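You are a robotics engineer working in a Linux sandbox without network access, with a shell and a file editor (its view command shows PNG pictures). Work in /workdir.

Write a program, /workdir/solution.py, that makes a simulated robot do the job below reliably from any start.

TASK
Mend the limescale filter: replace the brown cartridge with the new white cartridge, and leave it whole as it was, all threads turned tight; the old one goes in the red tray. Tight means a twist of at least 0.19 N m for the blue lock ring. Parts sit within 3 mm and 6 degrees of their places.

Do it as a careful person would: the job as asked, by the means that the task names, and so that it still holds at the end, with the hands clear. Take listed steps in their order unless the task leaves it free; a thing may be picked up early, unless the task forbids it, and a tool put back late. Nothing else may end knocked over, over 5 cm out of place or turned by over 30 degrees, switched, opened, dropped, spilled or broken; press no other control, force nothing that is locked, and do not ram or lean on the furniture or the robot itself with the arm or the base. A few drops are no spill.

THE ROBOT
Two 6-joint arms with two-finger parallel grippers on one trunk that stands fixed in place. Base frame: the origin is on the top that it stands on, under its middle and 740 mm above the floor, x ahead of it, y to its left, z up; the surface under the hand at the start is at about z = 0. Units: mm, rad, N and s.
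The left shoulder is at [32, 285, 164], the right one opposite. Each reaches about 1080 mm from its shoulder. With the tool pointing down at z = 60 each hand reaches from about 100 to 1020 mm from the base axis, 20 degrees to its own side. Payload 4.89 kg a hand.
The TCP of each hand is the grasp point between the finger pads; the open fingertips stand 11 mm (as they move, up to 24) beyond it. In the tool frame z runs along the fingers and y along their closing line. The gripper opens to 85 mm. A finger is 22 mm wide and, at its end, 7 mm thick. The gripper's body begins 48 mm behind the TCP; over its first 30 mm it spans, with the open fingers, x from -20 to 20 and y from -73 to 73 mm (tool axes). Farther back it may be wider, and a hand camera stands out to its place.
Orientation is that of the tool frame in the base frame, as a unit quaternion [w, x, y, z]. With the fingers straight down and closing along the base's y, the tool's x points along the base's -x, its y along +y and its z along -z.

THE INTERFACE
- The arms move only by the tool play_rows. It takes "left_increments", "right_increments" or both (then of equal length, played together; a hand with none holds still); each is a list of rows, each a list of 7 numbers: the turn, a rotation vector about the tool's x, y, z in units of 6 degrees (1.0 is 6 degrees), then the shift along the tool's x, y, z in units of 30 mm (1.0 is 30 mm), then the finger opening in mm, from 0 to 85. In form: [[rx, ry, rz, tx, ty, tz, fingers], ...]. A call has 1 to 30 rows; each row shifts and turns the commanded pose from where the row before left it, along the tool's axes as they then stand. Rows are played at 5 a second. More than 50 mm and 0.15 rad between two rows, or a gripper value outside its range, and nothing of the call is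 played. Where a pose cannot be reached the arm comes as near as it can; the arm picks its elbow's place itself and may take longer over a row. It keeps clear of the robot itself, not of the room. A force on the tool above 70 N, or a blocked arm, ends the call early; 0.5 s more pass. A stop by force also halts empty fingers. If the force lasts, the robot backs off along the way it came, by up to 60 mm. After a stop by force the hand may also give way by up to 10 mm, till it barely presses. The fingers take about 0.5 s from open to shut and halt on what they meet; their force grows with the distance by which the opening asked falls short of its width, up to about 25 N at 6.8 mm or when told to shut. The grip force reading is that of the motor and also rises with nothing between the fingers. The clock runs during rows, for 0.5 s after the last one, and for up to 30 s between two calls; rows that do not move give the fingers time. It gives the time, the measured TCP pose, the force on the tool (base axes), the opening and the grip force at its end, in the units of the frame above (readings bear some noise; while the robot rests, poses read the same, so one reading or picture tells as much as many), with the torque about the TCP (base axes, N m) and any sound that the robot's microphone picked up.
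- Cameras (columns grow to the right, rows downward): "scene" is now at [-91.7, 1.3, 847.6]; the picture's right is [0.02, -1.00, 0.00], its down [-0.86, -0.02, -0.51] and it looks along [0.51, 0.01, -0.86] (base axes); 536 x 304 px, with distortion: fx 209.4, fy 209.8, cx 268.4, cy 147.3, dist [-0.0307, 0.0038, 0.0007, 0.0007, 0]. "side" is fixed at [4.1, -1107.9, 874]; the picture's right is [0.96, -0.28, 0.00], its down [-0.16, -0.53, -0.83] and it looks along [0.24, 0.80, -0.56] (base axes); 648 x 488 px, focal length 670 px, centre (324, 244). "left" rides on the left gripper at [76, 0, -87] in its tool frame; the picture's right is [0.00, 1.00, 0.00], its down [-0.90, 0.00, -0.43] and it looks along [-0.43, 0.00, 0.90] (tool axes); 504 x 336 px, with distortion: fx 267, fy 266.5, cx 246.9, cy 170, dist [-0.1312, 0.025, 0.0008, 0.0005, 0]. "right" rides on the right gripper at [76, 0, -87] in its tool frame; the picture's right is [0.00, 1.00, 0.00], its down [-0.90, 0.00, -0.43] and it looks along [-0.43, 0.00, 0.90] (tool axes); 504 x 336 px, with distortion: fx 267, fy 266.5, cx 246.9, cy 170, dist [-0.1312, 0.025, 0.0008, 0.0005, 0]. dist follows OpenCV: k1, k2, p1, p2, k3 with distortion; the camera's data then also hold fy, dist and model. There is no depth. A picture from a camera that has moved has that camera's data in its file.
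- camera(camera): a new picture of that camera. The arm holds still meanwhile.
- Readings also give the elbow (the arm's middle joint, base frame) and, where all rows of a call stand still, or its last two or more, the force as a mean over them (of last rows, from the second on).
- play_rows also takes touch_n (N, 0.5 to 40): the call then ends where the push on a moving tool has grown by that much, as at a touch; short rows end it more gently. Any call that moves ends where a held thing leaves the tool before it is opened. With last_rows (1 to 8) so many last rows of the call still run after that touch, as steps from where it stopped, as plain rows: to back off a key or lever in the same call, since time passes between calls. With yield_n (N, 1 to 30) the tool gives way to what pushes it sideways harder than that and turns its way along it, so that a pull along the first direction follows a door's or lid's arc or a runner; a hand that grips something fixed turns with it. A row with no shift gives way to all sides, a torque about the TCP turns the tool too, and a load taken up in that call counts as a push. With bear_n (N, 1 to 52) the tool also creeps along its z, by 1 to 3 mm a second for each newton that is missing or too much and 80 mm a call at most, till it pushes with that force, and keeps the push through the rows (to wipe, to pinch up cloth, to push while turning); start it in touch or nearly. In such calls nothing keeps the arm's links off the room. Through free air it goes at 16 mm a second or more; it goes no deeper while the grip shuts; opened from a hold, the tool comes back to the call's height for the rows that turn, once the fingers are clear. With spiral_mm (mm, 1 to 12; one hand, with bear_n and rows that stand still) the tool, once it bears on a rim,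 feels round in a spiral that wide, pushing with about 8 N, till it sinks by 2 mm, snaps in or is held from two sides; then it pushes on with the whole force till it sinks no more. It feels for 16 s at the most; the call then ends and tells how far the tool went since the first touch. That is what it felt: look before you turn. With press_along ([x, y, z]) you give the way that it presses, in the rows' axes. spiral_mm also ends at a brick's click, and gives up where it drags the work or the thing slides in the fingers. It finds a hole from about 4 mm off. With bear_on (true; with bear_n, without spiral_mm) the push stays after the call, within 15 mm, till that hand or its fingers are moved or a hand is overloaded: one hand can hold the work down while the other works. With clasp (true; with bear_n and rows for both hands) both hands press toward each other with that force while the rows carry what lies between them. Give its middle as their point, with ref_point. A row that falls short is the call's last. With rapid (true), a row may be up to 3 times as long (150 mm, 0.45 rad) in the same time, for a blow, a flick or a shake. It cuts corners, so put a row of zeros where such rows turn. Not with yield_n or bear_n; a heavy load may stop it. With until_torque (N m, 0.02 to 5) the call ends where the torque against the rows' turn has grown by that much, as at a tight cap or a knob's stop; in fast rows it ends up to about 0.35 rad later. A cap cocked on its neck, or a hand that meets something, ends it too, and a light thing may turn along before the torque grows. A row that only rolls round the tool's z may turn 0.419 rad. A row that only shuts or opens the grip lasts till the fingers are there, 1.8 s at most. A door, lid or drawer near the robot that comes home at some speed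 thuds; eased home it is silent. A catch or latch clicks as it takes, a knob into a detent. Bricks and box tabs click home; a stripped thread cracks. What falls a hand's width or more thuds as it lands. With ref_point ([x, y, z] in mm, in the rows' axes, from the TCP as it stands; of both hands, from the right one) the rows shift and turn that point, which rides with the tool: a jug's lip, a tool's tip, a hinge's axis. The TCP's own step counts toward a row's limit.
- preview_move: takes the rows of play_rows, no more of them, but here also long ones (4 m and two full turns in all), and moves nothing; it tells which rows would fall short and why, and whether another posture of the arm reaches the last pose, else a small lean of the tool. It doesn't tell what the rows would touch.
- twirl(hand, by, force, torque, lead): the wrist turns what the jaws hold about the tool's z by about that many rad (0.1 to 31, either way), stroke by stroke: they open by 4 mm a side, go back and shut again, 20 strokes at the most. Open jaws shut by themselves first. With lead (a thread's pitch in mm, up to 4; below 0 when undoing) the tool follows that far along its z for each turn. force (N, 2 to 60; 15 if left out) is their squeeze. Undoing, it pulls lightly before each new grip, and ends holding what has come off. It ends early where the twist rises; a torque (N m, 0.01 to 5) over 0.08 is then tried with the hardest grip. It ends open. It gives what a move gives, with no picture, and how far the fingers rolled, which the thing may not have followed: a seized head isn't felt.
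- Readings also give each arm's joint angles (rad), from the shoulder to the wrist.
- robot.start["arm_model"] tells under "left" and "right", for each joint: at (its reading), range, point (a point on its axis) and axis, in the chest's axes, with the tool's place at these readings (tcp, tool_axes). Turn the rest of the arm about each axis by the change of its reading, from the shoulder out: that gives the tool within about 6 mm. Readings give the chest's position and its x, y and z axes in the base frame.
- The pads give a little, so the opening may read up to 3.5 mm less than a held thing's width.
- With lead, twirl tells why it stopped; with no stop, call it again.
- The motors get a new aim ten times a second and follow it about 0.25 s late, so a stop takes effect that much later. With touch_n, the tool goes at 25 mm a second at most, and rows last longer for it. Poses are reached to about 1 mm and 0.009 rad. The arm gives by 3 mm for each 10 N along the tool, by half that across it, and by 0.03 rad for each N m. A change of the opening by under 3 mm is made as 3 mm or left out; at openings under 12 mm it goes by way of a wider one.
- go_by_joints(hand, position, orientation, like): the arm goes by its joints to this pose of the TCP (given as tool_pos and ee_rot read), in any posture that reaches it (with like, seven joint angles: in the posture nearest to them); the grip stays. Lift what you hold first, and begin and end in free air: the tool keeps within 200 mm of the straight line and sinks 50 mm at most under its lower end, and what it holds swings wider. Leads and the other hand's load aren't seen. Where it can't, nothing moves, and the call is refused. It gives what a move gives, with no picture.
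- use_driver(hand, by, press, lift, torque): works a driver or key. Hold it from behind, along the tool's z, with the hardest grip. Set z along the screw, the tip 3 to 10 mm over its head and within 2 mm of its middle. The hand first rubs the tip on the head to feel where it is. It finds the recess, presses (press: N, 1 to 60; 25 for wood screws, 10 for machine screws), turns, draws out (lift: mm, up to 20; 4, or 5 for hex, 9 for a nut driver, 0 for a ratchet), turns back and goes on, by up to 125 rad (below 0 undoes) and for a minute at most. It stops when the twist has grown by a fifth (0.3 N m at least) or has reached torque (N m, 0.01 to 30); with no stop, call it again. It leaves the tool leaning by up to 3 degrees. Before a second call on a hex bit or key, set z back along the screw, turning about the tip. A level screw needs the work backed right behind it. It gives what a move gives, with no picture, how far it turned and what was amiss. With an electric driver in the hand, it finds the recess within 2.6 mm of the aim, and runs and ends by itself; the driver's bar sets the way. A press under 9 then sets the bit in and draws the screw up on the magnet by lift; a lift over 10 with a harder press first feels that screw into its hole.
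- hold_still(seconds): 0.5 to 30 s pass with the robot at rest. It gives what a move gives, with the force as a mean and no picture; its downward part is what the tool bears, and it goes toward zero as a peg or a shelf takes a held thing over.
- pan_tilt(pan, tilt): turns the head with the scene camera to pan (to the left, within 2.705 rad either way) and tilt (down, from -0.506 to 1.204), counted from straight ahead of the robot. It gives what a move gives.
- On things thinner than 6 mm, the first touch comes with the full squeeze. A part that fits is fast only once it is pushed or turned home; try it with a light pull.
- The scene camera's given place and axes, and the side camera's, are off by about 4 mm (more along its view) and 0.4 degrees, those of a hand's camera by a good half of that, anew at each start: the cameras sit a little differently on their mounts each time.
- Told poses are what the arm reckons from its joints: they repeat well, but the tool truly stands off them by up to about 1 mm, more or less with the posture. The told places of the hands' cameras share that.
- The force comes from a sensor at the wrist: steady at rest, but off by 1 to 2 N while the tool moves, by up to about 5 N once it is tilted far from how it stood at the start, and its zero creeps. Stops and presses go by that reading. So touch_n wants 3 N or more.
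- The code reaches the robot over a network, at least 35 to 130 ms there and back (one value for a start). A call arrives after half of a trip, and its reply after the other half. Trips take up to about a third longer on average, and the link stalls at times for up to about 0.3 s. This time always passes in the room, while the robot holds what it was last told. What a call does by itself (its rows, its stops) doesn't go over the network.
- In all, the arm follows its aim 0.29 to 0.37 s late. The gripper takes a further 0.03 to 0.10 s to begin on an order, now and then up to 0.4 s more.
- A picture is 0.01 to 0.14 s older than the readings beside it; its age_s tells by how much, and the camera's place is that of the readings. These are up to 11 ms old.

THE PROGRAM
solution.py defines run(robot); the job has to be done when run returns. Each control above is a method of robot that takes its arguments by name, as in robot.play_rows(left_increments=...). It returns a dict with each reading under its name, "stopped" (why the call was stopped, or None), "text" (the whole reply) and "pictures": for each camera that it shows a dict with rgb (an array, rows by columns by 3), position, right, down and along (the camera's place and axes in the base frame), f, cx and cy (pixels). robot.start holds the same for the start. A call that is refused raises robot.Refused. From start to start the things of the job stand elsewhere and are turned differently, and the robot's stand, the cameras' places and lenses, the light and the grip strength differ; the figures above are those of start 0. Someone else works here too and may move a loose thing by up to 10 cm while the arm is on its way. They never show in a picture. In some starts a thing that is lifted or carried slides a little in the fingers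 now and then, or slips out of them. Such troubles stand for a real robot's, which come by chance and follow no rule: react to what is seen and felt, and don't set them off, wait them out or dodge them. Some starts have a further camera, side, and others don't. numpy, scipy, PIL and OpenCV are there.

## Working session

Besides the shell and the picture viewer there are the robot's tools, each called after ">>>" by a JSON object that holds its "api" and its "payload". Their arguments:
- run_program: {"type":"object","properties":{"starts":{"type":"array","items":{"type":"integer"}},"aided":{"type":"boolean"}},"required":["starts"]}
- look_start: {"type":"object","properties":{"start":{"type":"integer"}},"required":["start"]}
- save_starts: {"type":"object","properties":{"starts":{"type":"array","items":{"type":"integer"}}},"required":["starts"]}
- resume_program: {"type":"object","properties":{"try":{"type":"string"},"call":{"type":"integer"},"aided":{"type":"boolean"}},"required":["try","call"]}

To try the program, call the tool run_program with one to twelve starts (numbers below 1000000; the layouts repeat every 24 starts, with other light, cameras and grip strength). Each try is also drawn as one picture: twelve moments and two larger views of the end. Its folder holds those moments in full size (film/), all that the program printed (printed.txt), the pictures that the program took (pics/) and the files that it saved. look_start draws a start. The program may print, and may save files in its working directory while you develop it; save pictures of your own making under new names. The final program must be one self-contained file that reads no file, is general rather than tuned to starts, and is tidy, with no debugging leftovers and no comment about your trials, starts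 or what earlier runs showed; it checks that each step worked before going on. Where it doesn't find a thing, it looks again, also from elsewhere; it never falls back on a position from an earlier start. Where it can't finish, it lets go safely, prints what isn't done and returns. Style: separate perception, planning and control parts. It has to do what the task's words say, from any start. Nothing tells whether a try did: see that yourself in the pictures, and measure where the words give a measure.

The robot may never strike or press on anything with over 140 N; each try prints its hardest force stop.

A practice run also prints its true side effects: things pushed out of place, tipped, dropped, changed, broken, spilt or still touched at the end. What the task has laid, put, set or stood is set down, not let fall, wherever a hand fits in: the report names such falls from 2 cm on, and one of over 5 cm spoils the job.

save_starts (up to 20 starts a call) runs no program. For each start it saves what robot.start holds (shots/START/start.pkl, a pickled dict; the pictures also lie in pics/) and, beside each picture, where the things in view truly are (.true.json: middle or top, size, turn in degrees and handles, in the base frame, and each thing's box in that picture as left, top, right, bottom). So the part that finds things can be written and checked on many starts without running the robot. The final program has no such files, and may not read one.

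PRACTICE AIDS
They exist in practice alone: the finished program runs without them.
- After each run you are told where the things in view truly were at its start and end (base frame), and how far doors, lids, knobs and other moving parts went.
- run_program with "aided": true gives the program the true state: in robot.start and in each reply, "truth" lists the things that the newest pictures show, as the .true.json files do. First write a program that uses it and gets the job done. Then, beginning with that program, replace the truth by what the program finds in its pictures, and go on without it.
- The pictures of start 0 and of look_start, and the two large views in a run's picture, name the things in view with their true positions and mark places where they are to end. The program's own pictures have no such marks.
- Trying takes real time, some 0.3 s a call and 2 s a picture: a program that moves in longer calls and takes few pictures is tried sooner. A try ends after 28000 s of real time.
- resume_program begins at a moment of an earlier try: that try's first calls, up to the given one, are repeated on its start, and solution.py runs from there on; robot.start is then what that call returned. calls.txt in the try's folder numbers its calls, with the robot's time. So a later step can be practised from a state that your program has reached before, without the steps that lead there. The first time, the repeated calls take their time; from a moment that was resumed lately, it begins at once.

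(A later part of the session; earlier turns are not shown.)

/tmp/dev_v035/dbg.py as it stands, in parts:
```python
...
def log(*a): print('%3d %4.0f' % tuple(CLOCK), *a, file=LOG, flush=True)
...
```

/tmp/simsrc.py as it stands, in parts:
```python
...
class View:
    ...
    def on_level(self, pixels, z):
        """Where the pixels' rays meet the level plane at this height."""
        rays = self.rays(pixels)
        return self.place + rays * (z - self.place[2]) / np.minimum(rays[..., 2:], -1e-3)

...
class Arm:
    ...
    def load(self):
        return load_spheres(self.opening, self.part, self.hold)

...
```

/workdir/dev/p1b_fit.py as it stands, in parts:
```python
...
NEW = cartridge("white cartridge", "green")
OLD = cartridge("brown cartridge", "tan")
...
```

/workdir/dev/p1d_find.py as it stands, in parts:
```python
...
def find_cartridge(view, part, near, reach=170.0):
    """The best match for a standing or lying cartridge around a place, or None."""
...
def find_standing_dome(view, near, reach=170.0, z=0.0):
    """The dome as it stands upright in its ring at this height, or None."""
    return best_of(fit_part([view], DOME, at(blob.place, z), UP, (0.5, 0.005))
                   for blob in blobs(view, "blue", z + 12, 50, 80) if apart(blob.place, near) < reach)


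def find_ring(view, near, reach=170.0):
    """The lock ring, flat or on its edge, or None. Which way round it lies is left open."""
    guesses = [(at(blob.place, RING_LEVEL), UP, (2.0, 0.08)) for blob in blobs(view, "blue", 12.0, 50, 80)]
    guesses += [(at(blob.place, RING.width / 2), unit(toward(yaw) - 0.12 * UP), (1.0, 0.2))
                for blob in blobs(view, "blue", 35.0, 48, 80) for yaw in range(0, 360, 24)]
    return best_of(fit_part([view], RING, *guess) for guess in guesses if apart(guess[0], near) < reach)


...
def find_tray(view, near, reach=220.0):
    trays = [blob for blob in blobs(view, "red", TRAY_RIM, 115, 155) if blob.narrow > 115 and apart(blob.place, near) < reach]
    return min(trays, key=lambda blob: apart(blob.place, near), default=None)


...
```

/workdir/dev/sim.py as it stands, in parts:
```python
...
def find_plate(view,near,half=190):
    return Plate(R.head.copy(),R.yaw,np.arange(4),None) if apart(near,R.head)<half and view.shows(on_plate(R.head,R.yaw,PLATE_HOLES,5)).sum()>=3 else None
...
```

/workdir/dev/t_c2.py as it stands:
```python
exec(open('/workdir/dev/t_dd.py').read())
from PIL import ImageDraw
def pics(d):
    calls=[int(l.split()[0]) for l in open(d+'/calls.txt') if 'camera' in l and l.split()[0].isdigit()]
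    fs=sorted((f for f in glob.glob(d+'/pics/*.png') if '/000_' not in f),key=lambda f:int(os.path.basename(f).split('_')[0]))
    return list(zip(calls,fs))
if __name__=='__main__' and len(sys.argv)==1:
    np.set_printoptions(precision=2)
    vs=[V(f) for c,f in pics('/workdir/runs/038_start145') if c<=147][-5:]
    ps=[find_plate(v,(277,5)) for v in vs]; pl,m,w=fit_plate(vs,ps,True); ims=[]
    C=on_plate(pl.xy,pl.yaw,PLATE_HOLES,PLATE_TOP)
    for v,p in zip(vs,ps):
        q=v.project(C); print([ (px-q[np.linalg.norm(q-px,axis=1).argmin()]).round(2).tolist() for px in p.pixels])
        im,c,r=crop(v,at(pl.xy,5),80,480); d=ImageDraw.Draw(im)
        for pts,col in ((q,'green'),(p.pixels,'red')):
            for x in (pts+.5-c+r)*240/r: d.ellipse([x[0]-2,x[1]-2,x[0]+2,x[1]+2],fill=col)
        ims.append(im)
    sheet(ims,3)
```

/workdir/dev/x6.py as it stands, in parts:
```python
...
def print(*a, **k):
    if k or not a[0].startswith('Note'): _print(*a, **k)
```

View /tmp/m.png

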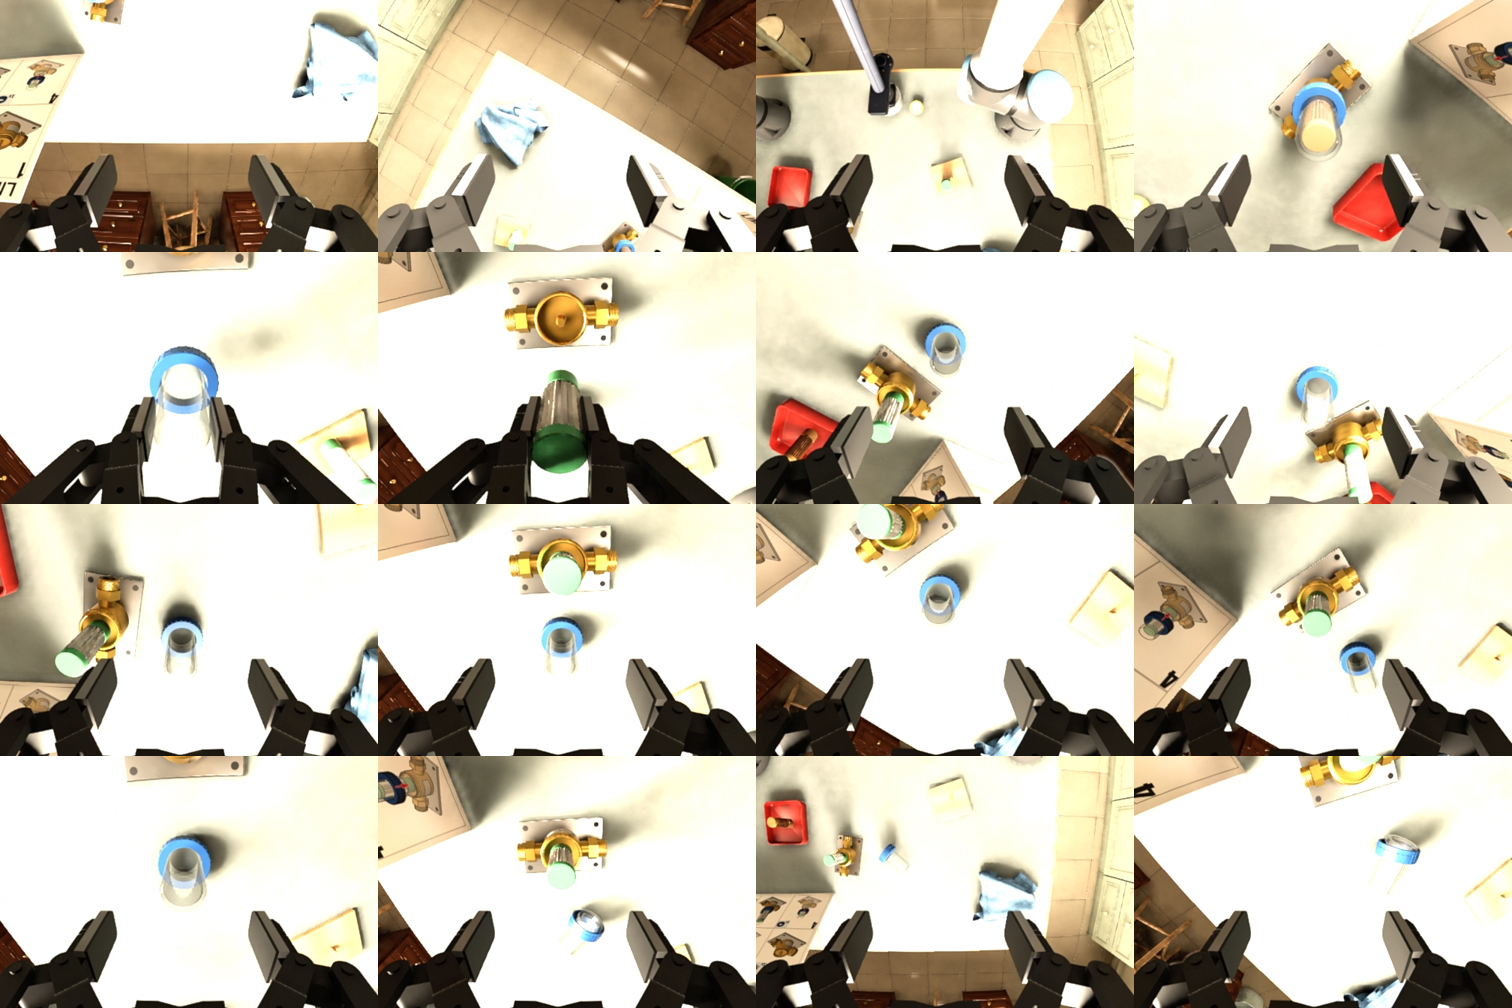

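```bash
cd /workdir; cat dev/p2_plan.py
```

```text
# ======================================================================================
# Planning
# ======================================================================================

SAFE_Z = 390.0          # a tool at this height passes over everything on the table
GOOD_ROOM = 14.0        # clearance that a path should keep
ROW_SHIFT, ROW_TURN = 30.0, 8.0
OPEN = 85.0
RING_TILT = 55.0
FAR_SLID = 47.0         # a ring that has slid this far leaves no room for the fingers at the dome's top
UNSEEN_X = -135.0       # behind this line the cameras see little, so the low hand stays out
MIDDLE = (330.0, 0.0)   # both hands reach well round this place
YAWS = np.arange(-180.0, 180.0, 15.0)

# Something for a hand to do: pose lists to choose from, the spheres that cover fingers and load,
# and the names of the things that it may come close to.
Errand = namedtuple("Errand", "options load skip")

# Styles of grip on a lying part, as the tool's turn from the part's axis and its tilt. A slanted grip
# can stand the part on its foot; the others need less room, and serve to move it into the open.
SLANTED = ((180, -30), (180, -21), (180, -12), (0, 42), (0, 50))
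PLUMB = ((0, 0), (180, 0))
ENDWISE = tuple(itertools.product((90, 270), (0, -30, 50)))

# Spheres (x, y, z, radius) that cover the hand, in the tool frame.
HAND_SPHERES = np.array([
    (0, -48, -38, 23), (0, 48, -38, 23), (0, -48, -68, 24), (0, 48, -68, 24), (0, 0, -72, 24),
    (80, 0, -97, 24), (55, 0, -113, 13), (-42, 0, -100, 24),
    (0, 0, -122, 42), (0, 0, -160, 42), (0, 0, -200, 42), (0, 0, -242, 44), (0, 0, -268, 42)], float)

# Spheres that cover the trunk: its foot, the bracket on it and the camera's mast.
TRUNK_SPHERES = np.array(
    [(0, 0, 25, 54), (0, 0, 70, 42)] + [(x, 0, 120, 36) for x in (-75, -45, -15, 15, 50)]
    + [(-0.19 * rise, 0, 120 + rise, 28) for rise in range(30, 720, 35)], float)


def between(a, b, shift=ROW_SHIFT, turn=ROW_TURN):
    """Poses along the straight way from a (left out) to b."""
    count = max(1, math.ceil(np.linalg.norm(b.p - a.p) / shift - 1e-6),
                math.ceil(math.hypot(b.yaw - a.yaw, b.tilt - a.tilt) / turn - 1e-6))
    return [Pose(a.p + (b.p - a.p) * k, a.yaw + (b.yaw - a.yaw) * k, a.tilt + (b.tilt - a.tilt) * k)
            for k in np.arange(1, count + 1) / count]


def pose_span(a, b):
    """About how far the hand travels between two poses."""
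    return np.linalg.norm(a.p - b.p) + 2.0 * math.hypot(a.yaw - b.yaw, a.tilt - b.tilt)


class Linkage:
    """Closed-form postures of one arm (elbow up), as spheres for clearance checks."""

    def __init__(self, start, side):
        model = start["arm_model"][side]
        points = np.array(model["point"]) + start["chest position"]
        normal, tool_z = np.array(model["axis"][1]), np.array(model["tool_axes"])[:, 2]
        offsets = (points - points[0]) @ normal
        flat = points - np.outer(offsets, normal)
        wrist_to_tcp = np.array(model["tcp"]) + start["chest position"] - points[5]
        self.base = points[0]
        self.sign = float(np.sign(offsets[5]))
        self.upper_offset, self.fore_offset, self.wrist_offset = np.abs(offsets[[1, 3, 5]])
        self.upper, self.fore = np.linalg.norm(flat[3] - flat[1]), np.linalg.norm(flat[4] - flat[3])
        self.hand = abs(wrist_to_tcp @ tool_z)
        self.wrist = math.sqrt(wrist_to_tcp @ wrist_to_tcp - self.hand ** 2)
        self.bend_range = model["range"][3]
        self.roll_limit = math.degrees(model["range"][6][1]) - 5.0

    def posture(self, poses):
        """Tool axes, joint places, wrist roll and whether each pose can be reached."""
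        tcp = np.array([pose.p for pose in poses])
        axes = np.array([tool_axes(pose.yaw, pose.tilt) for pose in poses])
        wrist2 = tcp - self.hand * axes[:, :, 2]
        offset = wrist2 - self.base
        radius = np.hypot(offset[:, 0], offset[:, 1])
        heading = np.arctan2(offset[:, 1], offset[:, 0]) - self.sign * np.arcsin(
            np.minimum(self.wrist_offset / radius, 1.0))
        ahead = np.column_stack([np.cos(heading), np.sin(heading), 0 * heading])
        inward = self.sign * np.cross(UP, ahead)
        link = unit(self.sign * np.cross(axes[:, :, 2], inward))
        wrist1 = wrist2 - self.wrist * link
        reach, rise = np.sum((wrist1 - self.base) * ahead, 1), wrist1[:, 2] - self.base[2]
        bend = np.arccos(np.clip((reach ** 2 + rise ** 2 - self.upper ** 2 - self.fore ** 2)
                                 / (2 * self.upper * self.fore), -1, 1))
        lean = np.arctan2(reach, rise) - np.arctan2(self.fore * np.sin(bend), self.upper + self.fore * np.cos(bend))
        elbow = self.base + self.upper * (np.sin(lean)[:, None] * ahead + np.cos(lean)[:, None] * UP)
        roll = np.degrees(np.arctan2(np.sum(link * axes[:, :, 1], 1), -np.sum(link * axes[:, :, 0], 1)))
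        plain = np.degrees(heading) - np.array([pose.yaw for pose in poses])
        roll = plain + wrap(roll - plain)
        ok = ((radius > self.wrist_offset + 45) & (np.abs(roll) < self.roll_limit)
              & (bend > self.bend_range[0] + 0.3) & (bend < self.bend_range[1] - 0.08))
        joints = dict(shoulder=self.base + self.upper_offset * inward, elbow=elbow + self.upper_offset * inward,
                      knee=elbow + self.fore_offset * inward, wrist1=wrist1, wrist2=wrist2, link=link,
                      fore=wrist1 - (self.wrist_offset - self.fore_offset) * inward, inward=inward)
        return tcp, axes, joints, roll, ok

    def spheres(self, poses, extra):
        """Spheres of the outer arm with `extra` (tool frame), of the inner arm, and the reachability."""
        tcp, axes, j, _, ok = self.posture(poses)

        def chain(a, b, radii):
            k = np.linspace(0, 1, len(radii))[None, :, None]
            centres = a[:, None] * (1 - k) + b[:, None] * k
            return np.concatenate([centres, np.broadcast_to(np.array(radii, float)[None, :, None],
                                                            (len(tcp), len(radii), 1))], 2)

        local = np.vstack([HAND_SPHERES, extra])
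        hand = np.concatenate([tcp[:, None] + np.einsum("nij,kj->nki", axes, local[:, :3]),
                               np.broadcast_to(local[None, :, 3:], (len(tcp), len(local), 1))], 2)
        outer = np.concatenate([hand, chain(j["wrist2"], j["wrist1"] - 20 * j["link"], [44] * 4),
                                chain(j["wrist1"], j["fore"] - 20 * j["inward"], [44] * 5)], 1)
        fore = chain(j["fore"], j["knee"], [46] * 8 + [62] * 3)
        foot = np.broadcast_to(self.base, tcp.shape)
        inner = np.concatenate([chain(foot * (1, 1, 0.2), foot, [76, 66, 66]),
                                chain(foot, j["shoulder"] + 15 * j["inward"], [62] * 4),
                                chain(j["shoulder"], j["elbow"], [62] + [56] * 8 + [64])], 1)
        return outer, fore, inner, ok

    def unwound(self, pose):
        """The same pose with its yaw counted so that the wrist's roll is smallest."""
        roll = self.posture([pose])[3][0]
        return pose._replace(yaw=pose.yaw + 360.0 * round(roll / 360.0))

    def rest_pose(self):
        """High up and swung back, which turns the shoulder away from the table's middle."""
        outward = -self.sign * 135.0
        return Pose(at(self.base + 480.0 * toward(outward), SAFE_Z + 10), outward, 0.0)

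    def swing(self, a, b):
        """Poses from a to b on an arc round the front of the arm's base, which keeps the hand away from it."""
        (r0, h0), (r1, h1) = [(apart(q.p, self.base), bearing(q.p - self.base)) for q in (a, b)]
        sweep = h1 - h0
        length = math.hypot(r1 - r0, b.p[2] - a.p[2], math.radians(sweep) * max(r0, r1))
        count = max(1, math.ceil(length / ROW_SHIFT), math.ceil(math.hypot(b.yaw - a.yaw, b.tilt - a.tilt) / ROW_TURN))
        return [Pose(at(self.base + (r0 + (r1 - r0) * k) * toward(h0 + sweep * k), a.p[2] + (b.p[2] - a.p[2]) * k),
                     a.yaw + (b.yaw - a.yaw) * k, a.tilt + (b.tilt - a.tilt) * k)
                for k in np.arange(1, count + 1) / count]


def sphere_gaps(moving, fixed):
    """Smallest gap, for each pose, between its spheres and the fixed ones (shared or per pose)."""
    fixed = fixed if fixed.ndim == 3 else fixed[None]
    span = np.linalg.norm(moving[:, :, None, :3] - fixed[:, None, :, :3], axis=3)
    return (span - moving[:, :, None, 3] - fixed[:, None, :, 3]).min((1, 2))


def load_spheres(opening, part=None, hold=None):
    """Spheres, in the tool frame, that cover the fingers and a part between them."""
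    spheres = [(0, side * (opening / 2 + 5), z, 12) for side in (-1, 1) for z in (-12, 10)]
    if part is not None:
        foot, axis = held_at(hold)
        spheres += [(*(foot + level * axis), part.width / 2 + 2) for level in np.arange(12, part.length, 18)]
        spheres += [(*(foot + 16 * axis), part.bands[0].radius + 2)]
    return np.array(spheres, float)


def tube_points(foot, axis, length, radius):
    """Points over the surface of a cylinder."""
    rim = np.vstack([radius * circle(axis, 14), np.zeros(3)])
    return np.vstack([foot + axis * step + rim for step in np.linspace(0, length, int(length / 10) + 2)])


def head_points(plate, top):
    """Points over the head with its unions, and over what stands on it up to this height."""
    along = toward(plate.yaw)
    corners = on_plate(plate.xy, plate.yaw, [(x, y) for x in range(-60, 61, 20) for y in (-40, 40)], PLATE_TOP)
    return np.vstack([corners, tube_points(at(plate.xy, 22) - 64 * along, along, 128, 14),
                      tube_points(at(plate.xy, 0), UP, 58, 29), tube_points(at(plate.xy, 0), UP, top, 19)])


def tray_points(tray):
    """Points over the tray's four walls."""
    return np.array([at(tray.place, z) + 64 * toward(tray.yaw + turn) + along * toward(tray.yaw + turn + 90)
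                     for turn in range(0, 360, 90) for along in range(-60, 61, 6) for z in (TRAY_RIM / 2, TRAY_RIM)])


def ring_pose(xy, z, yaw):
    """The slanted grip on the ring at this height."""
    return drawn_back(Pose(at(xy, z), yaw, RING_TILT), 8.0)


class Planner:
    """Knows what stands on the table and finds poses and paths that keep clear of it."""

    def __init__(self, start):
        self.links = {side: Linkage(start, side) for side in SIDES}
        self.obstacles = {}
        self.tops = np.zeros((0, 3))
        self.claims = {}                # the patches of the table that belong to things known by name

    def own_body(self, points):
        """Which of these points lie on the trunk, on the arms' feet or in the sweep of their shoulders."""
        near = cKDTree(TRUNK_SPHERES[:, :3]).query(points)[0] < 75
        for link in self.links.values():
            near |= np.linalg.norm(points[:, :2] - link.base[:2], axis=1) < np.where(points[:, 2] > 70, 225.0, 100.0)
        return near

    def set_tops(self, tops):
        """Takes everything under these tops as clutter, but for what belongs to things known by name."""
        for place, radius, height in self.claims.values():
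            spans = np.linalg.norm(tops[:, :2] - place[:2], axis=1)
            tops = tops[(spans > radius) | (spans > 0.7 * radius) & (tops[:, 2] > height)]
        self.tops = tops
        for name, group in (("low clutter", tops[tops[:, 2] < 40]), ("tall clutter", tops[tops[:, 2] >= 40])):
            self.set_obstacle(name, [at(top, z) for top in group for z in np.arange(top[2], 0, -20.0)])

    def claim(self, name, place, radius, height):
        """From now on, the tops round this place count as those of the thing with this name."""
        self.claims[name] = (place, radius, height)
        self.set_tops(self.tops)

    def set_obstacle(self, name, points):
        if points is None or len(points) == 0:
            self.obstacles.pop(name, None)
            self.claims.pop(name, None)
        else:
            self.obstacles[name] = cKDTree(points)

    def floor_gaps(self, spots):
        """Level distance from each spot to the nearest known thing or foot of the robot."""
        solid = [tree.data[:, :2] for tree in self.obstacles.values()]
        solid += [tube_points(at(xy, 0), UP, 0, 100)[:, :2] for xy in [(0, 0)] + [link.base for link in self.links.values()]]
        return cKDTree(np.vstack(solid)).query(np.array(spots)[:, :2])[0]

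    def room(self, side, poses, extra, skip=()):
        """Clearance of the arm at each pose, the other arm at rest; very low where out of reach."""
        outer, fore, inner, ok = self.links[side].spheres(poses, extra)
        other = self.links[SIDES[side == "right"]]
        resting = np.concatenate(other.spheres([other.rest_pose()], load_spheres(OPEN))[:3], 1)[0]
        whole = np.concatenate([outer, fore, inner[:, 7:]], 1)
        body = np.delete(outer, np.s_[len(HAND_SPHERES):len(HAND_SPHERES) + len(extra)], 1)
        gaps = [sphere_gaps(whole, TRUNK_SPHERES), sphere_gaps(whole, resting) - 20.0, sphere_gaps(outer, inner) - 15.0,
                sphere_gaps(outer[:, :8], fore), (body[..., 2] - body[..., 3]).min(1) + 8.0,
                (np.maximum(outer[..., 0] - UNSEEN_X, outer[..., 2] - SAFE_Z + 60) - outer[..., 3]).min(1)]
        for name, tree in self.obstacles.items():
            if name not in skip:
                span = tree.query(whole[..., :3], distance_upper_bound=160.0)[0]
                gaps.append((span - whole[..., 3]).min(1))
        return np.where(ok, np.min(gaps, 0), -999.0)

    def rank(self, side, options, extra, skip=(), yaw=None):
        """Sorts equally long pose lists by clearance and by a small turn from this yaw: (merit, poses)."""
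        if not options:
            return []
        link = self.links[side]
        turns = 360.0 * np.round(link.posture([poses[0] for poses in options])[3] / 360.0)
        options = [[pose._replace(yaw=pose.yaw + turn) for pose in poses] for poses, turn in zip(options, turns)]
        rooms = self.room(side, [pose for poses in options for pose in poses], extra, skip).reshape(len(options), -1)
        yaw = bearing(options[0][0].p - link.base) if yaw is None else yaw
        ranked = [(min(room, GOOD_ROOM + 8) - 0.02 * abs(poses[0].yaw - yaw), poses)
                  for room, poses in zip(rooms.min(1), options) if room > 2]
        return sorted(ranked, key=lambda option: -option[0])

    def ring_window(self, side, xy, z):
        """The widest span of yaws (low, high) over which the hand can circle the ring, or None."""
        yaws = self.links[side].unwound(ring_pose(xy, z, 0.0)).yaw + np.arange(-240.0, 241.0, 7.5)
        rooms = np.min([self.room(side, [drawn_back(ring_pose(xy, z, yaw), back) for yaw in yaws], load_spheres(72), ("head",))
                        for back in (0.0, 55.0)], 0)
        for least in (GOOD_ROOM + 4, GOOD_ROOM - 4, 4.0):
            labels, _ = ndimage.label(rooms > least)
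            span = yaws[labels == np.bincount(labels, labels > 0).argmax()] if labels.any() else []
            if len(span) > (6 if least > 5 else 4):
                spare = max(0.0, span[-1] - span[0] - 135.0) / 2
                return span[0] + spare, span[-1] - spare
        return None

    def routes(self, side, start, goal, extra):
        """Paths that keep clear, the roomier first. Near an end that is tight, a path may be as tight as it."""
        link = self.links[side]
        ends = self.room(side, [start, goal], extra)

        def clear(poses, wanted):
            spans = np.array([(pose_span(pose, start), pose_span(pose, goal)) for pose in poses])
            needed = (np.maximum(ends, -30.0) - 1.5 + 0.15 * np.maximum(spans - 40.0, 0.0)).min(1)
            return self.room(side, poses, extra) >= np.minimum(needed, wanted)

        for wanted, roundabout in ((GOOD_ROOM + 6, False), (10.0, False), (10.0, True), (2.0, False), (2.0, True)):
            if ends[1] <= 0:
                return
            if roundabout:
                path = wander(start, goal, lambda poses: clear(poses, wanted))
            else:
                path = next((path for path in hops(link, start, goal) if clear(path, wanted).all()), None)
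            if path:
                yield path


def hops(link, start, goal):
    """Paths that go up, across and down again, the lowest first."""
    floor = max(start.p[2], goal.p[2])
    for height in [floor] + [z for z in (130, 170, 220, 280, 340, SAFE_Z + 10) if z > floor + 15]:
        a, b = raised(start, height), raised(goal, height)
        upright = [a._replace(tilt=0.0), b._replace(tilt=0.0)]
        for stops in ([], upright, [upright[0], upright[1]._replace(yaw=a.yaw), upright[1]],
                      [upright[0], upright[0]._replace(yaw=b.yaw), upright[1]]):
            stops = [start, a, *stops, b, goal]
            yield [pose for here, there in zip(stops, stops[1:]) if pose_span(here, there) > 0.01
                   for pose in link.swing(here, there)] or [goal]


def wander(start, goal, clear):
    """A path through tight places, or None: trees of clear moves grow from both ends till they meet."""
    random = np.random.default_rng(0)
    heights = min(start.p[2], goal.p[2]), max(start.p[2], goal.p[2], SAFE_Z + 60)
    tilts = min(start.tilt, goal.tilt, 0.0), max(start.tilt, goal.tilt, 0.0)
    trees = [[start]], [[goal]]

    def grow(tree, target):
        branch = min(tree, key=lambda stops: pose_span(stops[-1], target))
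        way = between(branch[-1], target)
        count = int(np.cumprod(clear(way)).sum())
        if count:
            tree.append(branch + [way[count - 1]])
        return count > 0, count == len(way)

    for turn in range(500):
        tree, other = trees[turn % 2], trees[1 - turn % 2]
        seed = tree[random.integers(len(tree))][-1]
        place = seed.p + random.normal(0.0, 130.0, 3)
        target = Pose(at(place, np.clip(place[2], *heights)), seed.yaw + random.normal(0.0, 40.0),
                      float(np.clip(seed.tilt + random.normal(0.0, 25.0), *tilts)))
        if grow(tree, target)[0] and grow(other, tree[-1][-1])[1]:
            stops, path = trees[0][-1] + trees[1][-1][-2::-1], []
            while len(stops) > 1:
                last = next((i for i in range(len(stops) - 1, 1, -1) if clear(between(stops[0], stops[i])).all()), 1)
                path, stops = path + between(stops[0], stops[last]), stops[last:]
            return path
    return None


def lookouts(place, z, past=0.0, aside=0.0):
    """Poses at this height from which the hand camera sees the place; the TCP stands this far past and beside it."""
    return [[Pose(at(place, z) + past * toward(yaw) + across_by * toward(yaw + 90.0), yaw, 0.0)]
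            for yaw in YAWS for across_by in {aside, -aside}]


def upright_grips(part, foot, lift, tilt=0.0):
    """Ways to take a standing part: approach, grip, lifted."""
    grips = [Pose(foot + part.grip * UP, yaw, tilt) for yaw in YAWS]
    return [[drawn_back(grip, part.length + 46.0 - part.grip), grip, shifted(grip, lift * UP)] for grip in grips]


def clears_table(hold):
    """Whether the hand stays over the table when it stands a part with this hold on it."""
    return np.min(hold.grip + HAND_SPHERES[:, :3] @ tool_axes(0.0, hold.tilt)[2] - HAND_SPHERES[:, 3]) > 0.0


def grip_span(part, style):
    """The width that the fingers meet. The dome is too long for them, so endwise they take its ring."""
    return part.width if style is not ENDWISE else RING.length if part is DOME else part.length


def grip_level(part, seen, style):
    """How far from a lying part's foot the fingers take it; they keep clear of the dome's ring unless they take that."""
    if style is ENDWISE:
        return seen.slid + RING_LEVEL if part is DOME else part.length / 2
    if seen.slid > FAR_SLID:
        return max(23.0, seen.slid - 36.0)
    return np.clip(seen.slid + part.bands[0].end + 21.0, part.grip - (4.0 if style is SLANTED else 20.0), part.length - 6.0)


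def lying_grips(part, seen, style):
    """Ways to take a lying part in this style: approach, grip, lifted."""
    options = []
    for turn, tilt in style:
        lean = math.radians(abs(tilt))
        fingertips = (14.0 if style is ENDWISE else 22.0) * math.cos(lean) + 11.0 * math.sin(lean)
        back = 43.0 if style is ENDWISE and part is DOME else (fingertips + 4.0 - part.width / 2) / math.cos(lean)
        grip = drawn_back(Pose(seen.foot + grip_level(part, seen, style) * seen.axis, bearing(seen.axis) + turn, tilt), back)
        if style is not SLANTED or clears_table(hold_of(grip, seen.foot, seen.axis)):
            options.append([drawn_back(grip, 75.0), grip, shifted(grip, 75.0 * UP)])
    return options


def upturned_grips(xy):
    """Ways to take the dome by its ring when both are upside down: approach, grip, lifted till the dome hangs free."""
    grips = [Pose(at(xy, 22.0) + 9.0 * toward(yaw), yaw, 60.0) for yaw in YAWS]
    return [[drawn_back(grip, 75.0), grip, shifted(grip, 110.0 * UP)] for grip in grips]


def set_downs(hold, foot, lift):
    """Ways to stand a held part on a place: above it, down, hand drawn back."""
    downs = [holding_pose(hold, foot, yaw) for yaw in YAWS]
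    return [[shifted(down, lift * UP), down, drawn_back(down, 60.0)] for down in downs]


def seatings(hold, seat, entry):
    """Ways to put a held part on the head, whose top is this far over the seat: lookout, above, down, hand drawn back."""
    return [[Pose(seat + (entry + hold.grip + 40.0) * UP + 45.0 * toward(way[0].yaw), way[0].yaw, hold.tilt), *way]
            for way in set_downs(hold, seat, entry + 12.0)]
```

```bash
cd /workdir; cat dev/p5c_job.py; cat dev/ed.py
```

```text
# ======================================================================================
# The job
# ======================================================================================

TIGHT = 0.33            # the twist that the ring has to show, well over the 0.19 asked for
FULL_RUN = 360.0 * TURNS


class Job:
    """The steps of the repair. Each checks its result and tries again where it can."""

    def __init__(self, robot):
        self.cell = Cell(robot)
        self.parts = Handler(self.cell)

    def steps(self):
        return [("find the parts", self.take_stock),
                ("undo the lock ring", self.undo_ring),
                ("set the dome aside", self.set_dome_aside),
                ("put the brown cartridge in the red tray", self.discard_old),
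                ("fit the white cartridge", lambda: self.fit(NEW)),
                ("put the dome back", lambda: self.fit(DOME)),
                ("tighten the lock ring", self.close_up),
                ("clear the hands", self.cell.rest)]

    def persist(self, attempt, failure):
        """Repeats an attempt till it reports success.

        A part that slips out is found again. After other trouble, the table is mapped anew, once.
        """
        mapped_anew = False
        for _ in range(8):
            try:
                if attempt():
                    return
            except Slipped as slip:
                log('SLIPPED', slip.part.name, self.cell.arm.place)  #D
                print(f"Note: {slip}; fetching it.")
                self.parts.recover(slip.part)
            except Trouble:
                if mapped_anew or self.cell.holding():
                    raise
                self.cell.survey()
                mapped_anew = True
        raise Trouble(failure)

    def take_stock(self):
        self.cell.wake()
        self.cell.survey()
        self.cell.find_head()
        self.parts.find_part(NEW)
        self.parts.find_tray()

    def break_loose(self):
        """Turns the ring off its seat. A head that turns along is turned back, and then held down harder."""
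        cell = self.cell
        for press in (6.0, 9.0, 12.0):
            hand = RingHand(cell, RING_Z, undoing=True)
            yaw = cell.plate.yaw
            hand.take(press)
            log('F', hand.arm.force, 'w', hand.arm.width)  #D
            hand.turn(8.0, step=2.0)
            log('   break %.2f' % hand.resistance(), hand.arm.force)  #D
            hand.turn(22.0)
            twist = hand.release_twist()
            log('   loose? twist= %.2f' % twist)  #D
            if twist < 0.18:
                return hand
            hand.leave()
            cell.find_head()
            log('   head turned %.1f' % (cell.plate.yaw - yaw))  #D
            if cell.plate.yaw - yaw < 10.0:
                return RingHand(cell, RING_Z, undoing=True)
            hand = RingHand(cell, RING_Z, undoing=False)
            hand.take(press=0.0)
            hand.turn(cell.plate.yaw - yaw, step=3.0)
            hand.leave()
        raise Trouble("the head turns along with the lock ring")

    def undo_ring(self, height=0.0):
        """Unscrews the ring from this height over its seat. A ring that has come free must not be pressed: it binds."""
        hand = RingHand(self.cell, RING_Z + height, undoing=True) if height else self.break_loose()
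        run = FULL_RUN * (1.0 - height / (PITCH * TURNS))
        hand.turn_to(run - 50.0, press=3.0)
        for more in np.arange(60.0 if run else 0.0, FULL_RUN, 120.0):
            hand.turn_to(run + more, press=0.0)
            if hand.lifts_freely():
                return hand.leave()
        raise Trouble("the lock ring does not come off")

    def set_dome_aside(self):
        parts = self.parts

        def attempt():
            if DOME in parts.on_head:
                if not parts.take(DOME, parts.head_errand(DOME)):
                    self.undo_ring(height=PITCH * TURNS)
                    return False
                parts.put_on_table(self.cell.plate.xy)
            return True

        self.persist(attempt, "the dome does not come off")

    def discard_old(self):
        parts = self.parts

        def attempt():
            if OLD not in parts.on_head and OLD not in parts.fallen and parts.is_in_tray(OLD):
                return True
            if parts.take(OLD, parts.tray_errand(OLD)):
                parts.put_in_tray()
            return False

        try:
            self.persist(attempt, "the brown cartridge does not get into the tray")
        except Trouble:
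            if OLD not in parts.fallen or not parts.is_in_tray(OLD):    # one that fell into the tray may stay there
                raise

    def fit(self, part):
        parts = self.parts

        def attempt():
            if part is DOME and NEW not in parts.on_head:
                self.fit(NEW)
            if part in parts.on_head:
                expected = PITCH * TURNS * (part is DOME)       # the dome's ring rests on the top of its thread
                height = parts.height_on_head(part, expected)
                if height is None:
                    parts.find_fallen(part, self.cell.plate.xy)
                elif height < expected + 3.0:
                    return True
            if parts.take(part, parts.head_errand(part)):
                parts.put_on_head()
            return False

        self.persist(attempt, f"the {part.name} does not sit on the head")

    def tighten_ring(self):
        """Runs the ring down its thread, then turns it on in small steps till it is tight. Gives the twist reached."""
        hand = RingHand(self.cell, RING_Z + PITCH * TURNS, undoing=False)
        twist, press = 0.0, 5.0
        while twist < TIGHT:
            if hand.turned > 2 * FULL_RUN:
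                raise Trouble("the lock ring does not take")
            if twist < 0.5 * TIGHT and hand.turned < FULL_RUN - 60.0:
                hand.take(press=3.0)
                ran_freely = hand.turn(FULL_RUN - 50.0 - hand.turned, until_torque=0.35)
                twist = 0.0 if ran_freely else hand.release_twist()
                log('   turned %.0f tw %.2f' % (hand.turned, twist), hand.arm.force, ran_freely)  #D
            else:
                press = min(press + 1.5 * (twist > 0.5 * TIGHT), 11.0)      # holds the head ever faster
                twist = hand.ease_on(press, TIGHT)
        hand.leave()
        return twist

    def close_up(self):
        """Tightens the ring. One that gets tight above its place is undone, and the dome is seated anew."""
        for _ in range(3):
            twist = self.tighten_ring()
            height = self.parts.height_on_head(DOME, 0.0)
            if height is not None and height <= 3.5:
                print(f"The lock ring is home, tightened with {twist:.2f} N m.")
                return
            if height is not None:
                self.undo_ring(min(height, PITCH * TURNS))
                self.set_dome_aside()
            self.fit(DOME)
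        raise Trouble("the lock ring does not go home")

    def give_up(self):
        """Stands down what a hand holds, at worst right where it is, and takes the hands away."""
        cell = self.cell
        for step in (lambda: cell.holding() and self.parts.put_on_table(MIDDLE),
                     lambda: cell.holding() and self.parts.put_down_here(), cell.rest):
            try:
                step()
            except (Trouble, cell.robot.Refused) as trouble:
                print(f"While clearing up: {trouble}.")


def run(robot):
    robot = Spy(robot)  #D
    job = Job(robot)
    steps = job.steps()
    for index, (name, step) in enumerate(steps):
        try:
            log('==', name)  #D
            step()
        except (Trouble, robot.Refused) as trouble:
            log('TROUBLE', trouble)  #D
            job.give_up()
            print(f"Stopped: {trouble}. Not done: {', '.join(name for name, _ in steps[index:])}.")
            return
    print("Done.")
def sub(f,*pairs):
    f='/workdir/dev/'+f; s=open(f).read()
    for a,b in zip(pairs[::2],pairs[1::2]):
        assert s.count(a)==1,(f,a,s.count(a))
        s=s.replace(a,b)
    open(f,'w').write(s)
def between(f,a,b,new):
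    f='/workdir/dev/'+f; s=open(f).read(); i=s.index(a); j=s.index(b,i) if b else len(s)
    open(f,'w').write(s[:i]+new+s[j:])
```

```bash
cd /workdir; cat > dev/t_ox.py <<'E'
import sys; sys.argv.append('x')
exec(open('/workdir/dev/t_c2.py').read())
from multiprocessing import Pool
def chroma(self,mode):
    smooth = cv2.GaussianBlur(self.rgb, (0, 0), 0.7)
    ok=self.clear & (smooth[..., 1] > 60)
    if mode==2: ok&=smooth.max(2)<250
    lit = np.log(smooth[ok] + 1)
    ratios, grey = lit[:, ::2] - lit[:, 1:2], np.array([0.0, -0.06])
    for spread in (0.3, 0.15, 0.08):
        near = ratios[np.abs(ratios - grey).max(1) < spread]
        grey = np.median(near, 0) if len(near) > 500 else grey
    red, blue = np.clip(grey, (-0.17, -0.2), (0.12, 0.08))
    logs = np.log(smooth * np.exp([-red, 0.0, -blue]) + 60)
    r,b=logs[..., 0] - logs[..., 1], logs[..., 2] - logs[..., 1]
    if mode: b=np.where(smooth[...,2]>245,-r-0.05,b)
    return r,b
def job(f):
    out=[]
    for mode in (0,1,2):
        v=V(f); v.__dict__['_chroma']=chroma(v,mode); c=v.on_level(np.array([v.centre]),0)[0]
        r=[find_cartridge(v,NEW,c,200),find_cartridge(v,OLD,c,200),find_standing_dome(v,c,200),find_ring(v,c,200)]
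        out.append([s.support if s else 0 for s in r]+[float(find_plate(v,c) is not None), float(find_tray(v,c) is not None)])
    return out
if __name__=='__main__':
    np.set_printoptions(precision=2)
    for d in ('038_start148','035_start9614','036_start121','038_start147','035_start9623'):
        fs=[f for f in glob.glob('/workdir/runs/%s/pics/*.png'%d) if ('left' in f or 'right' in f) and (np.array(Image.open(f).convert('RGB'))[:200,:,2]>245).mean()>0.03 and json.load(open(f[:-3]+'json'))['position'][2]<450][:110]
        with Pool(8) as p: R=np.array(p.map(job,fs))
        if len(R): print(d,len(fs)); print(np.hstack([(R>0).sum(0),R.sum(0)[:,:4]]))
E
nproc; OMP_NUM_THREADS=1 timeout 550 python3 dev/t_ox.py
```

```text
2
038_start148 97
[[ 6.    0.   40.   52.   77.    0.    3.09  0.   22.41 32.57]
 [ 6.    0.   45.   54.   77.    0.    3.09  0.   25.82 34.68]
 [ 3.    1.   53.   68.   71.    0.    1.62  0.52 37.47 50.62]]
035_start9614 22
[[ 3.    2.    2.    6.   20.    1.    1.74  0.97  1.37  3.23]
 [ 3.    2.    2.    6.   20.    1.    1.68  0.97  1.37  3.19]
 [ 3.    2.    2.    6.   20.    1.    1.67  0.99  1.37  3.46]]
036_start121 13
[[ 0.    0.   10.   11.   10.    0.    0.    0.    5.7   6.87]
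 [ 0.    0.   10.   11.   10.    0.    0.    0.    5.7   6.87]
 [ 0.    0.   10.   11.   10.    0.    0.    0.    5.84  6.89]]
038_start147 9
[[2.   2.   5.   7.   5.   1.   1.47 1.09 3.8  5.07]
 [2.   2.   5.   7.   5.   1.   1.47 1.09 3.75 5.04]
 [2.   2.   5.   7.   5.   1.   1.47 1.08 3.75 5.01]]
035_start9623 2
[[0. 0. 0. 0. 0. 0. 0. 0. 0. 0.]
 [0. 0. 0. 0. 0. 0. 0. 0. 0. 0.]
 [0. 0. 0. 0. 0. 0. 0. 0. 0. 0.]]
```

```bash
cd /workdir; python3 - <<'E'
s=open('dev/t_ox.py').read()
s=s.replace("if mode==2: ok","if mode>=2: ok").replace("logs = np.log(smooth * np.exp([-red, 0.0, -blue]) + 60)","logs = np.log(smooth * np.exp(np.array([-red, 0.0, -blue])*((smooth.max(2,keepdims=True)<250) if mode==3 else (smooth[...,1:2]<245) if mode==4 else 1)) + 60)").replace("for mode in (0,1,2)","for mode in (0,3,4)").replace(",'035_start9623'","")
open('dev/t_ox.py','w').write(s)
E
OMP_NUM_THREADS=1 timeout 550 python3 dev/t_ox.py; cat dev/p1c_plate.py
```

```text
038_start148 97
[[ 6.    0.   40.   52.   77.    0.    3.09  0.   22.41 32.57]
 [ 6.    1.   60.   76.   77.    0.    3.35  0.52 42.33 57.14]
 [ 7.    1.   60.   73.   77.    0.    3.76  0.52 42.47 56.01]]
035_start9614 22
[[ 3.    2.    2.    6.   20.    1.    1.74  0.97  1.37  3.23]
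 [ 3.    2.    2.    7.   20.    1.    1.62  0.99  1.37  3.89]
 [ 2.    2.    2.    6.   20.    1.    1.21  0.99  1.37  3.46]]
036_start121 13
[[ 0.    0.   10.   11.   10.    0.    0.    0.    5.7   6.87]
 [ 0.    0.   10.   11.   10.    0.    0.    0.    5.84  6.89]
 [ 0.    0.   10.   11.   10.    0.    0.    0.    5.84  6.89]]
038_start147 9
[[2.   2.   5.   7.   5.   1.   1.47 1.09 3.8  5.07]
 [2.   2.   5.   7.   5.   1.   1.5  1.08 3.72 5.05]
 [3.   2.   5.   7.   5.   1.   2.05 1.08 3.75 5.01]]


# The head is known by the four holes in its steel plate and by the brass unions between them.
PLATE_HOLES = np.array([(50.0, 30.0), (-50.0, 30.0), (-50.0, -30.0), (50.0, -30.0)])
PLATE_TOP = 5.2
MOUNT_SPREAD = np.array([1.4, 1.4, 2.6, 0.15, 0.15, 0.15])
Plate = namedtuple("Plate", "xy yaw holes pixels")


def on_plate(xy, yaw, offsets, z):
    offsets = np.asarray(offsets, float)
    return at(xy, z) + offsets[:, :1] * toward(yaw) + offsets[:, 1:] * toward(yaw + 90.0)


def dark_spots(view, near, half, cell=0.75):
    """Places of round dark spots of a plate hole's size."""
    steps = np.arange(-half, half, cell)
    grid = np.stack([*np.meshgrid(near[0] + steps, near[1] + steps), np.full((len(steps),) * 2, PLATE_TOP)], -1)
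    pixels = view.project(grid)
    grey = cv2.GaussianBlur(np.log(view.sample(view.rgb.mean(2), pixels) + 20), (0, 0), 0.9 / cell)
    turns = np.linspace(0, 2 * np.pi, 12, endpoint=False)
    around = np.sort([np.roll(grey, np.round(6.5 / cell * np.array([math.cos(a), math.sin(a)])).astype(int), (0, 1))
                      for a in turns], 0)[1]
    depth = cv2.GaussianBlur(around - cv2.dilate(grey, np.ones((5, 5))), (0, 0), 1.0)
    peaks = (depth == cv2.dilate(depth, np.ones((11, 11)))) & (depth > 0.06)
    peaks &= ndimage.binary_erosion(view.sample(view.clear, pixels) > 0.99, iterations=12)
    spots = []
    for row, column in sorted(np.argwhere(peaks), key=lambda peak: -depth[tuple(peak)])[:24]:
        spot = grid[row, column]
        for _ in range(2):
            radial = np.column_stack([np.cos(turns), np.sin(turns), 0 * turns])
            lines = spot + radial[:, None] * np.linspace(1.5, 6.5, 21)[:, None]
            profile = view.sample(view.rgb.mean(2), view.project(lines))
            low, high = np.median(profile[:, :3]), profile[:, -3:].mean(1, keepdims=True)
            rims = np.clip((high - profile) / np.maximum(high - low, 1.0), 0, 1).sum(1) * 0.25
            spot = spot + np.clip(rims - np.median(rims), -1.5, 1.5) @ radial / 6
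        if abs(np.median(rims) + 1.4 - 4.0) < 1.0 and np.std(rims) < 0.7:
            spots.append(spot)
    return np.reshape(spots, (-1, 3))


def find_plate(view, near, half=190.0):
    """The head's plate within reach of a place, or None."""
    spots, brass = dark_spots(view, near, half), view.tint("brass")
    unions = [(sense * x, y) for sense in (-1, 1) for x in (38, 44, 50, 56) for y in (-6, 0, 6)]
    best, best_score = None, 2.3
    for (i, j), (a, b) in itertools.product(itertools.permutations(range(len(spots)), 2), ((0, 1), (1, 2), (0, 2), (1, 3))):
        model = PLATE_HOLES[b] - PLATE_HOLES[a]
        if abs(apart(spots[i], spots[j]) / np.linalg.norm(model) - 1) > 0.035:
            continue
        yaw = bearing(spots[j] - spots[i]) - bearing(model)
        xy = ((spots[i] + spots[j]) / 2 - on_plate((0, 0), yaw, PLATE_HOLES[[a, b]], 0).mean(0))[:2]
        gaps = np.linalg.norm(on_plate(xy, yaw, PLATE_HOLES, PLATE_TOP)[:, None] - spots, axis=2)
        holes = np.nonzero(gaps.min(1) < 3.5)[0]
        golden = view.sample(brass, view.project(on_plate(xy, yaw, unions, 28.0))[None]).mean()
        score = len(holes) + golden - 0.02 * gaps.min(1)[holes].sum()
        if golden > 0.15 and score > best_score:
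            best, best_score = Plate(xy, yaw, holes, view.project(spots[gaps.argmin(1)[holes]])), score
    return best and fit_plate([view], [best])[0]


def fit_plate(views, plates, with_mount=False):
    """One plate pose for all these sightings, the camera's mount if asked for, and the miss in pixels.

    The two worst misses are passed over, since a hole may be half hidden.
    """
    first = plates[0]
    flips = [2 * (abs(wrap(plate.yaw - first.yaw)) > 90) for plate in plates]

    def residuals(unknowns):
        corners = on_plate(unknowns[:2], unknowns[2], PLATE_HOLES, PLATE_TOP)
        misses = []
        for view, plate, flip in zip(views, plates, flips):
            if with_mount:
                view.set_mount(unknowns[3:])
            misses.append((view.project(corners[(plate.holes + flip) % 4]) - plate.pixels).ravel())
        return np.concatenate(misses + [0.25 * unknowns[3:] / MOUNT_SPREAD[:len(unknowns) - 3]])

    fit = least_squares(residuals, np.r_[first.xy, first.yaw, np.zeros(6 * with_mount)], loss="soft_l1", f_scale=0.4)
    worst = np.sort(np.abs(residuals(fit.x)))[-3]
    return first._replace(xy=fit.x[:2], yaw=fit.x[2]), fit.x[3:], worst
```

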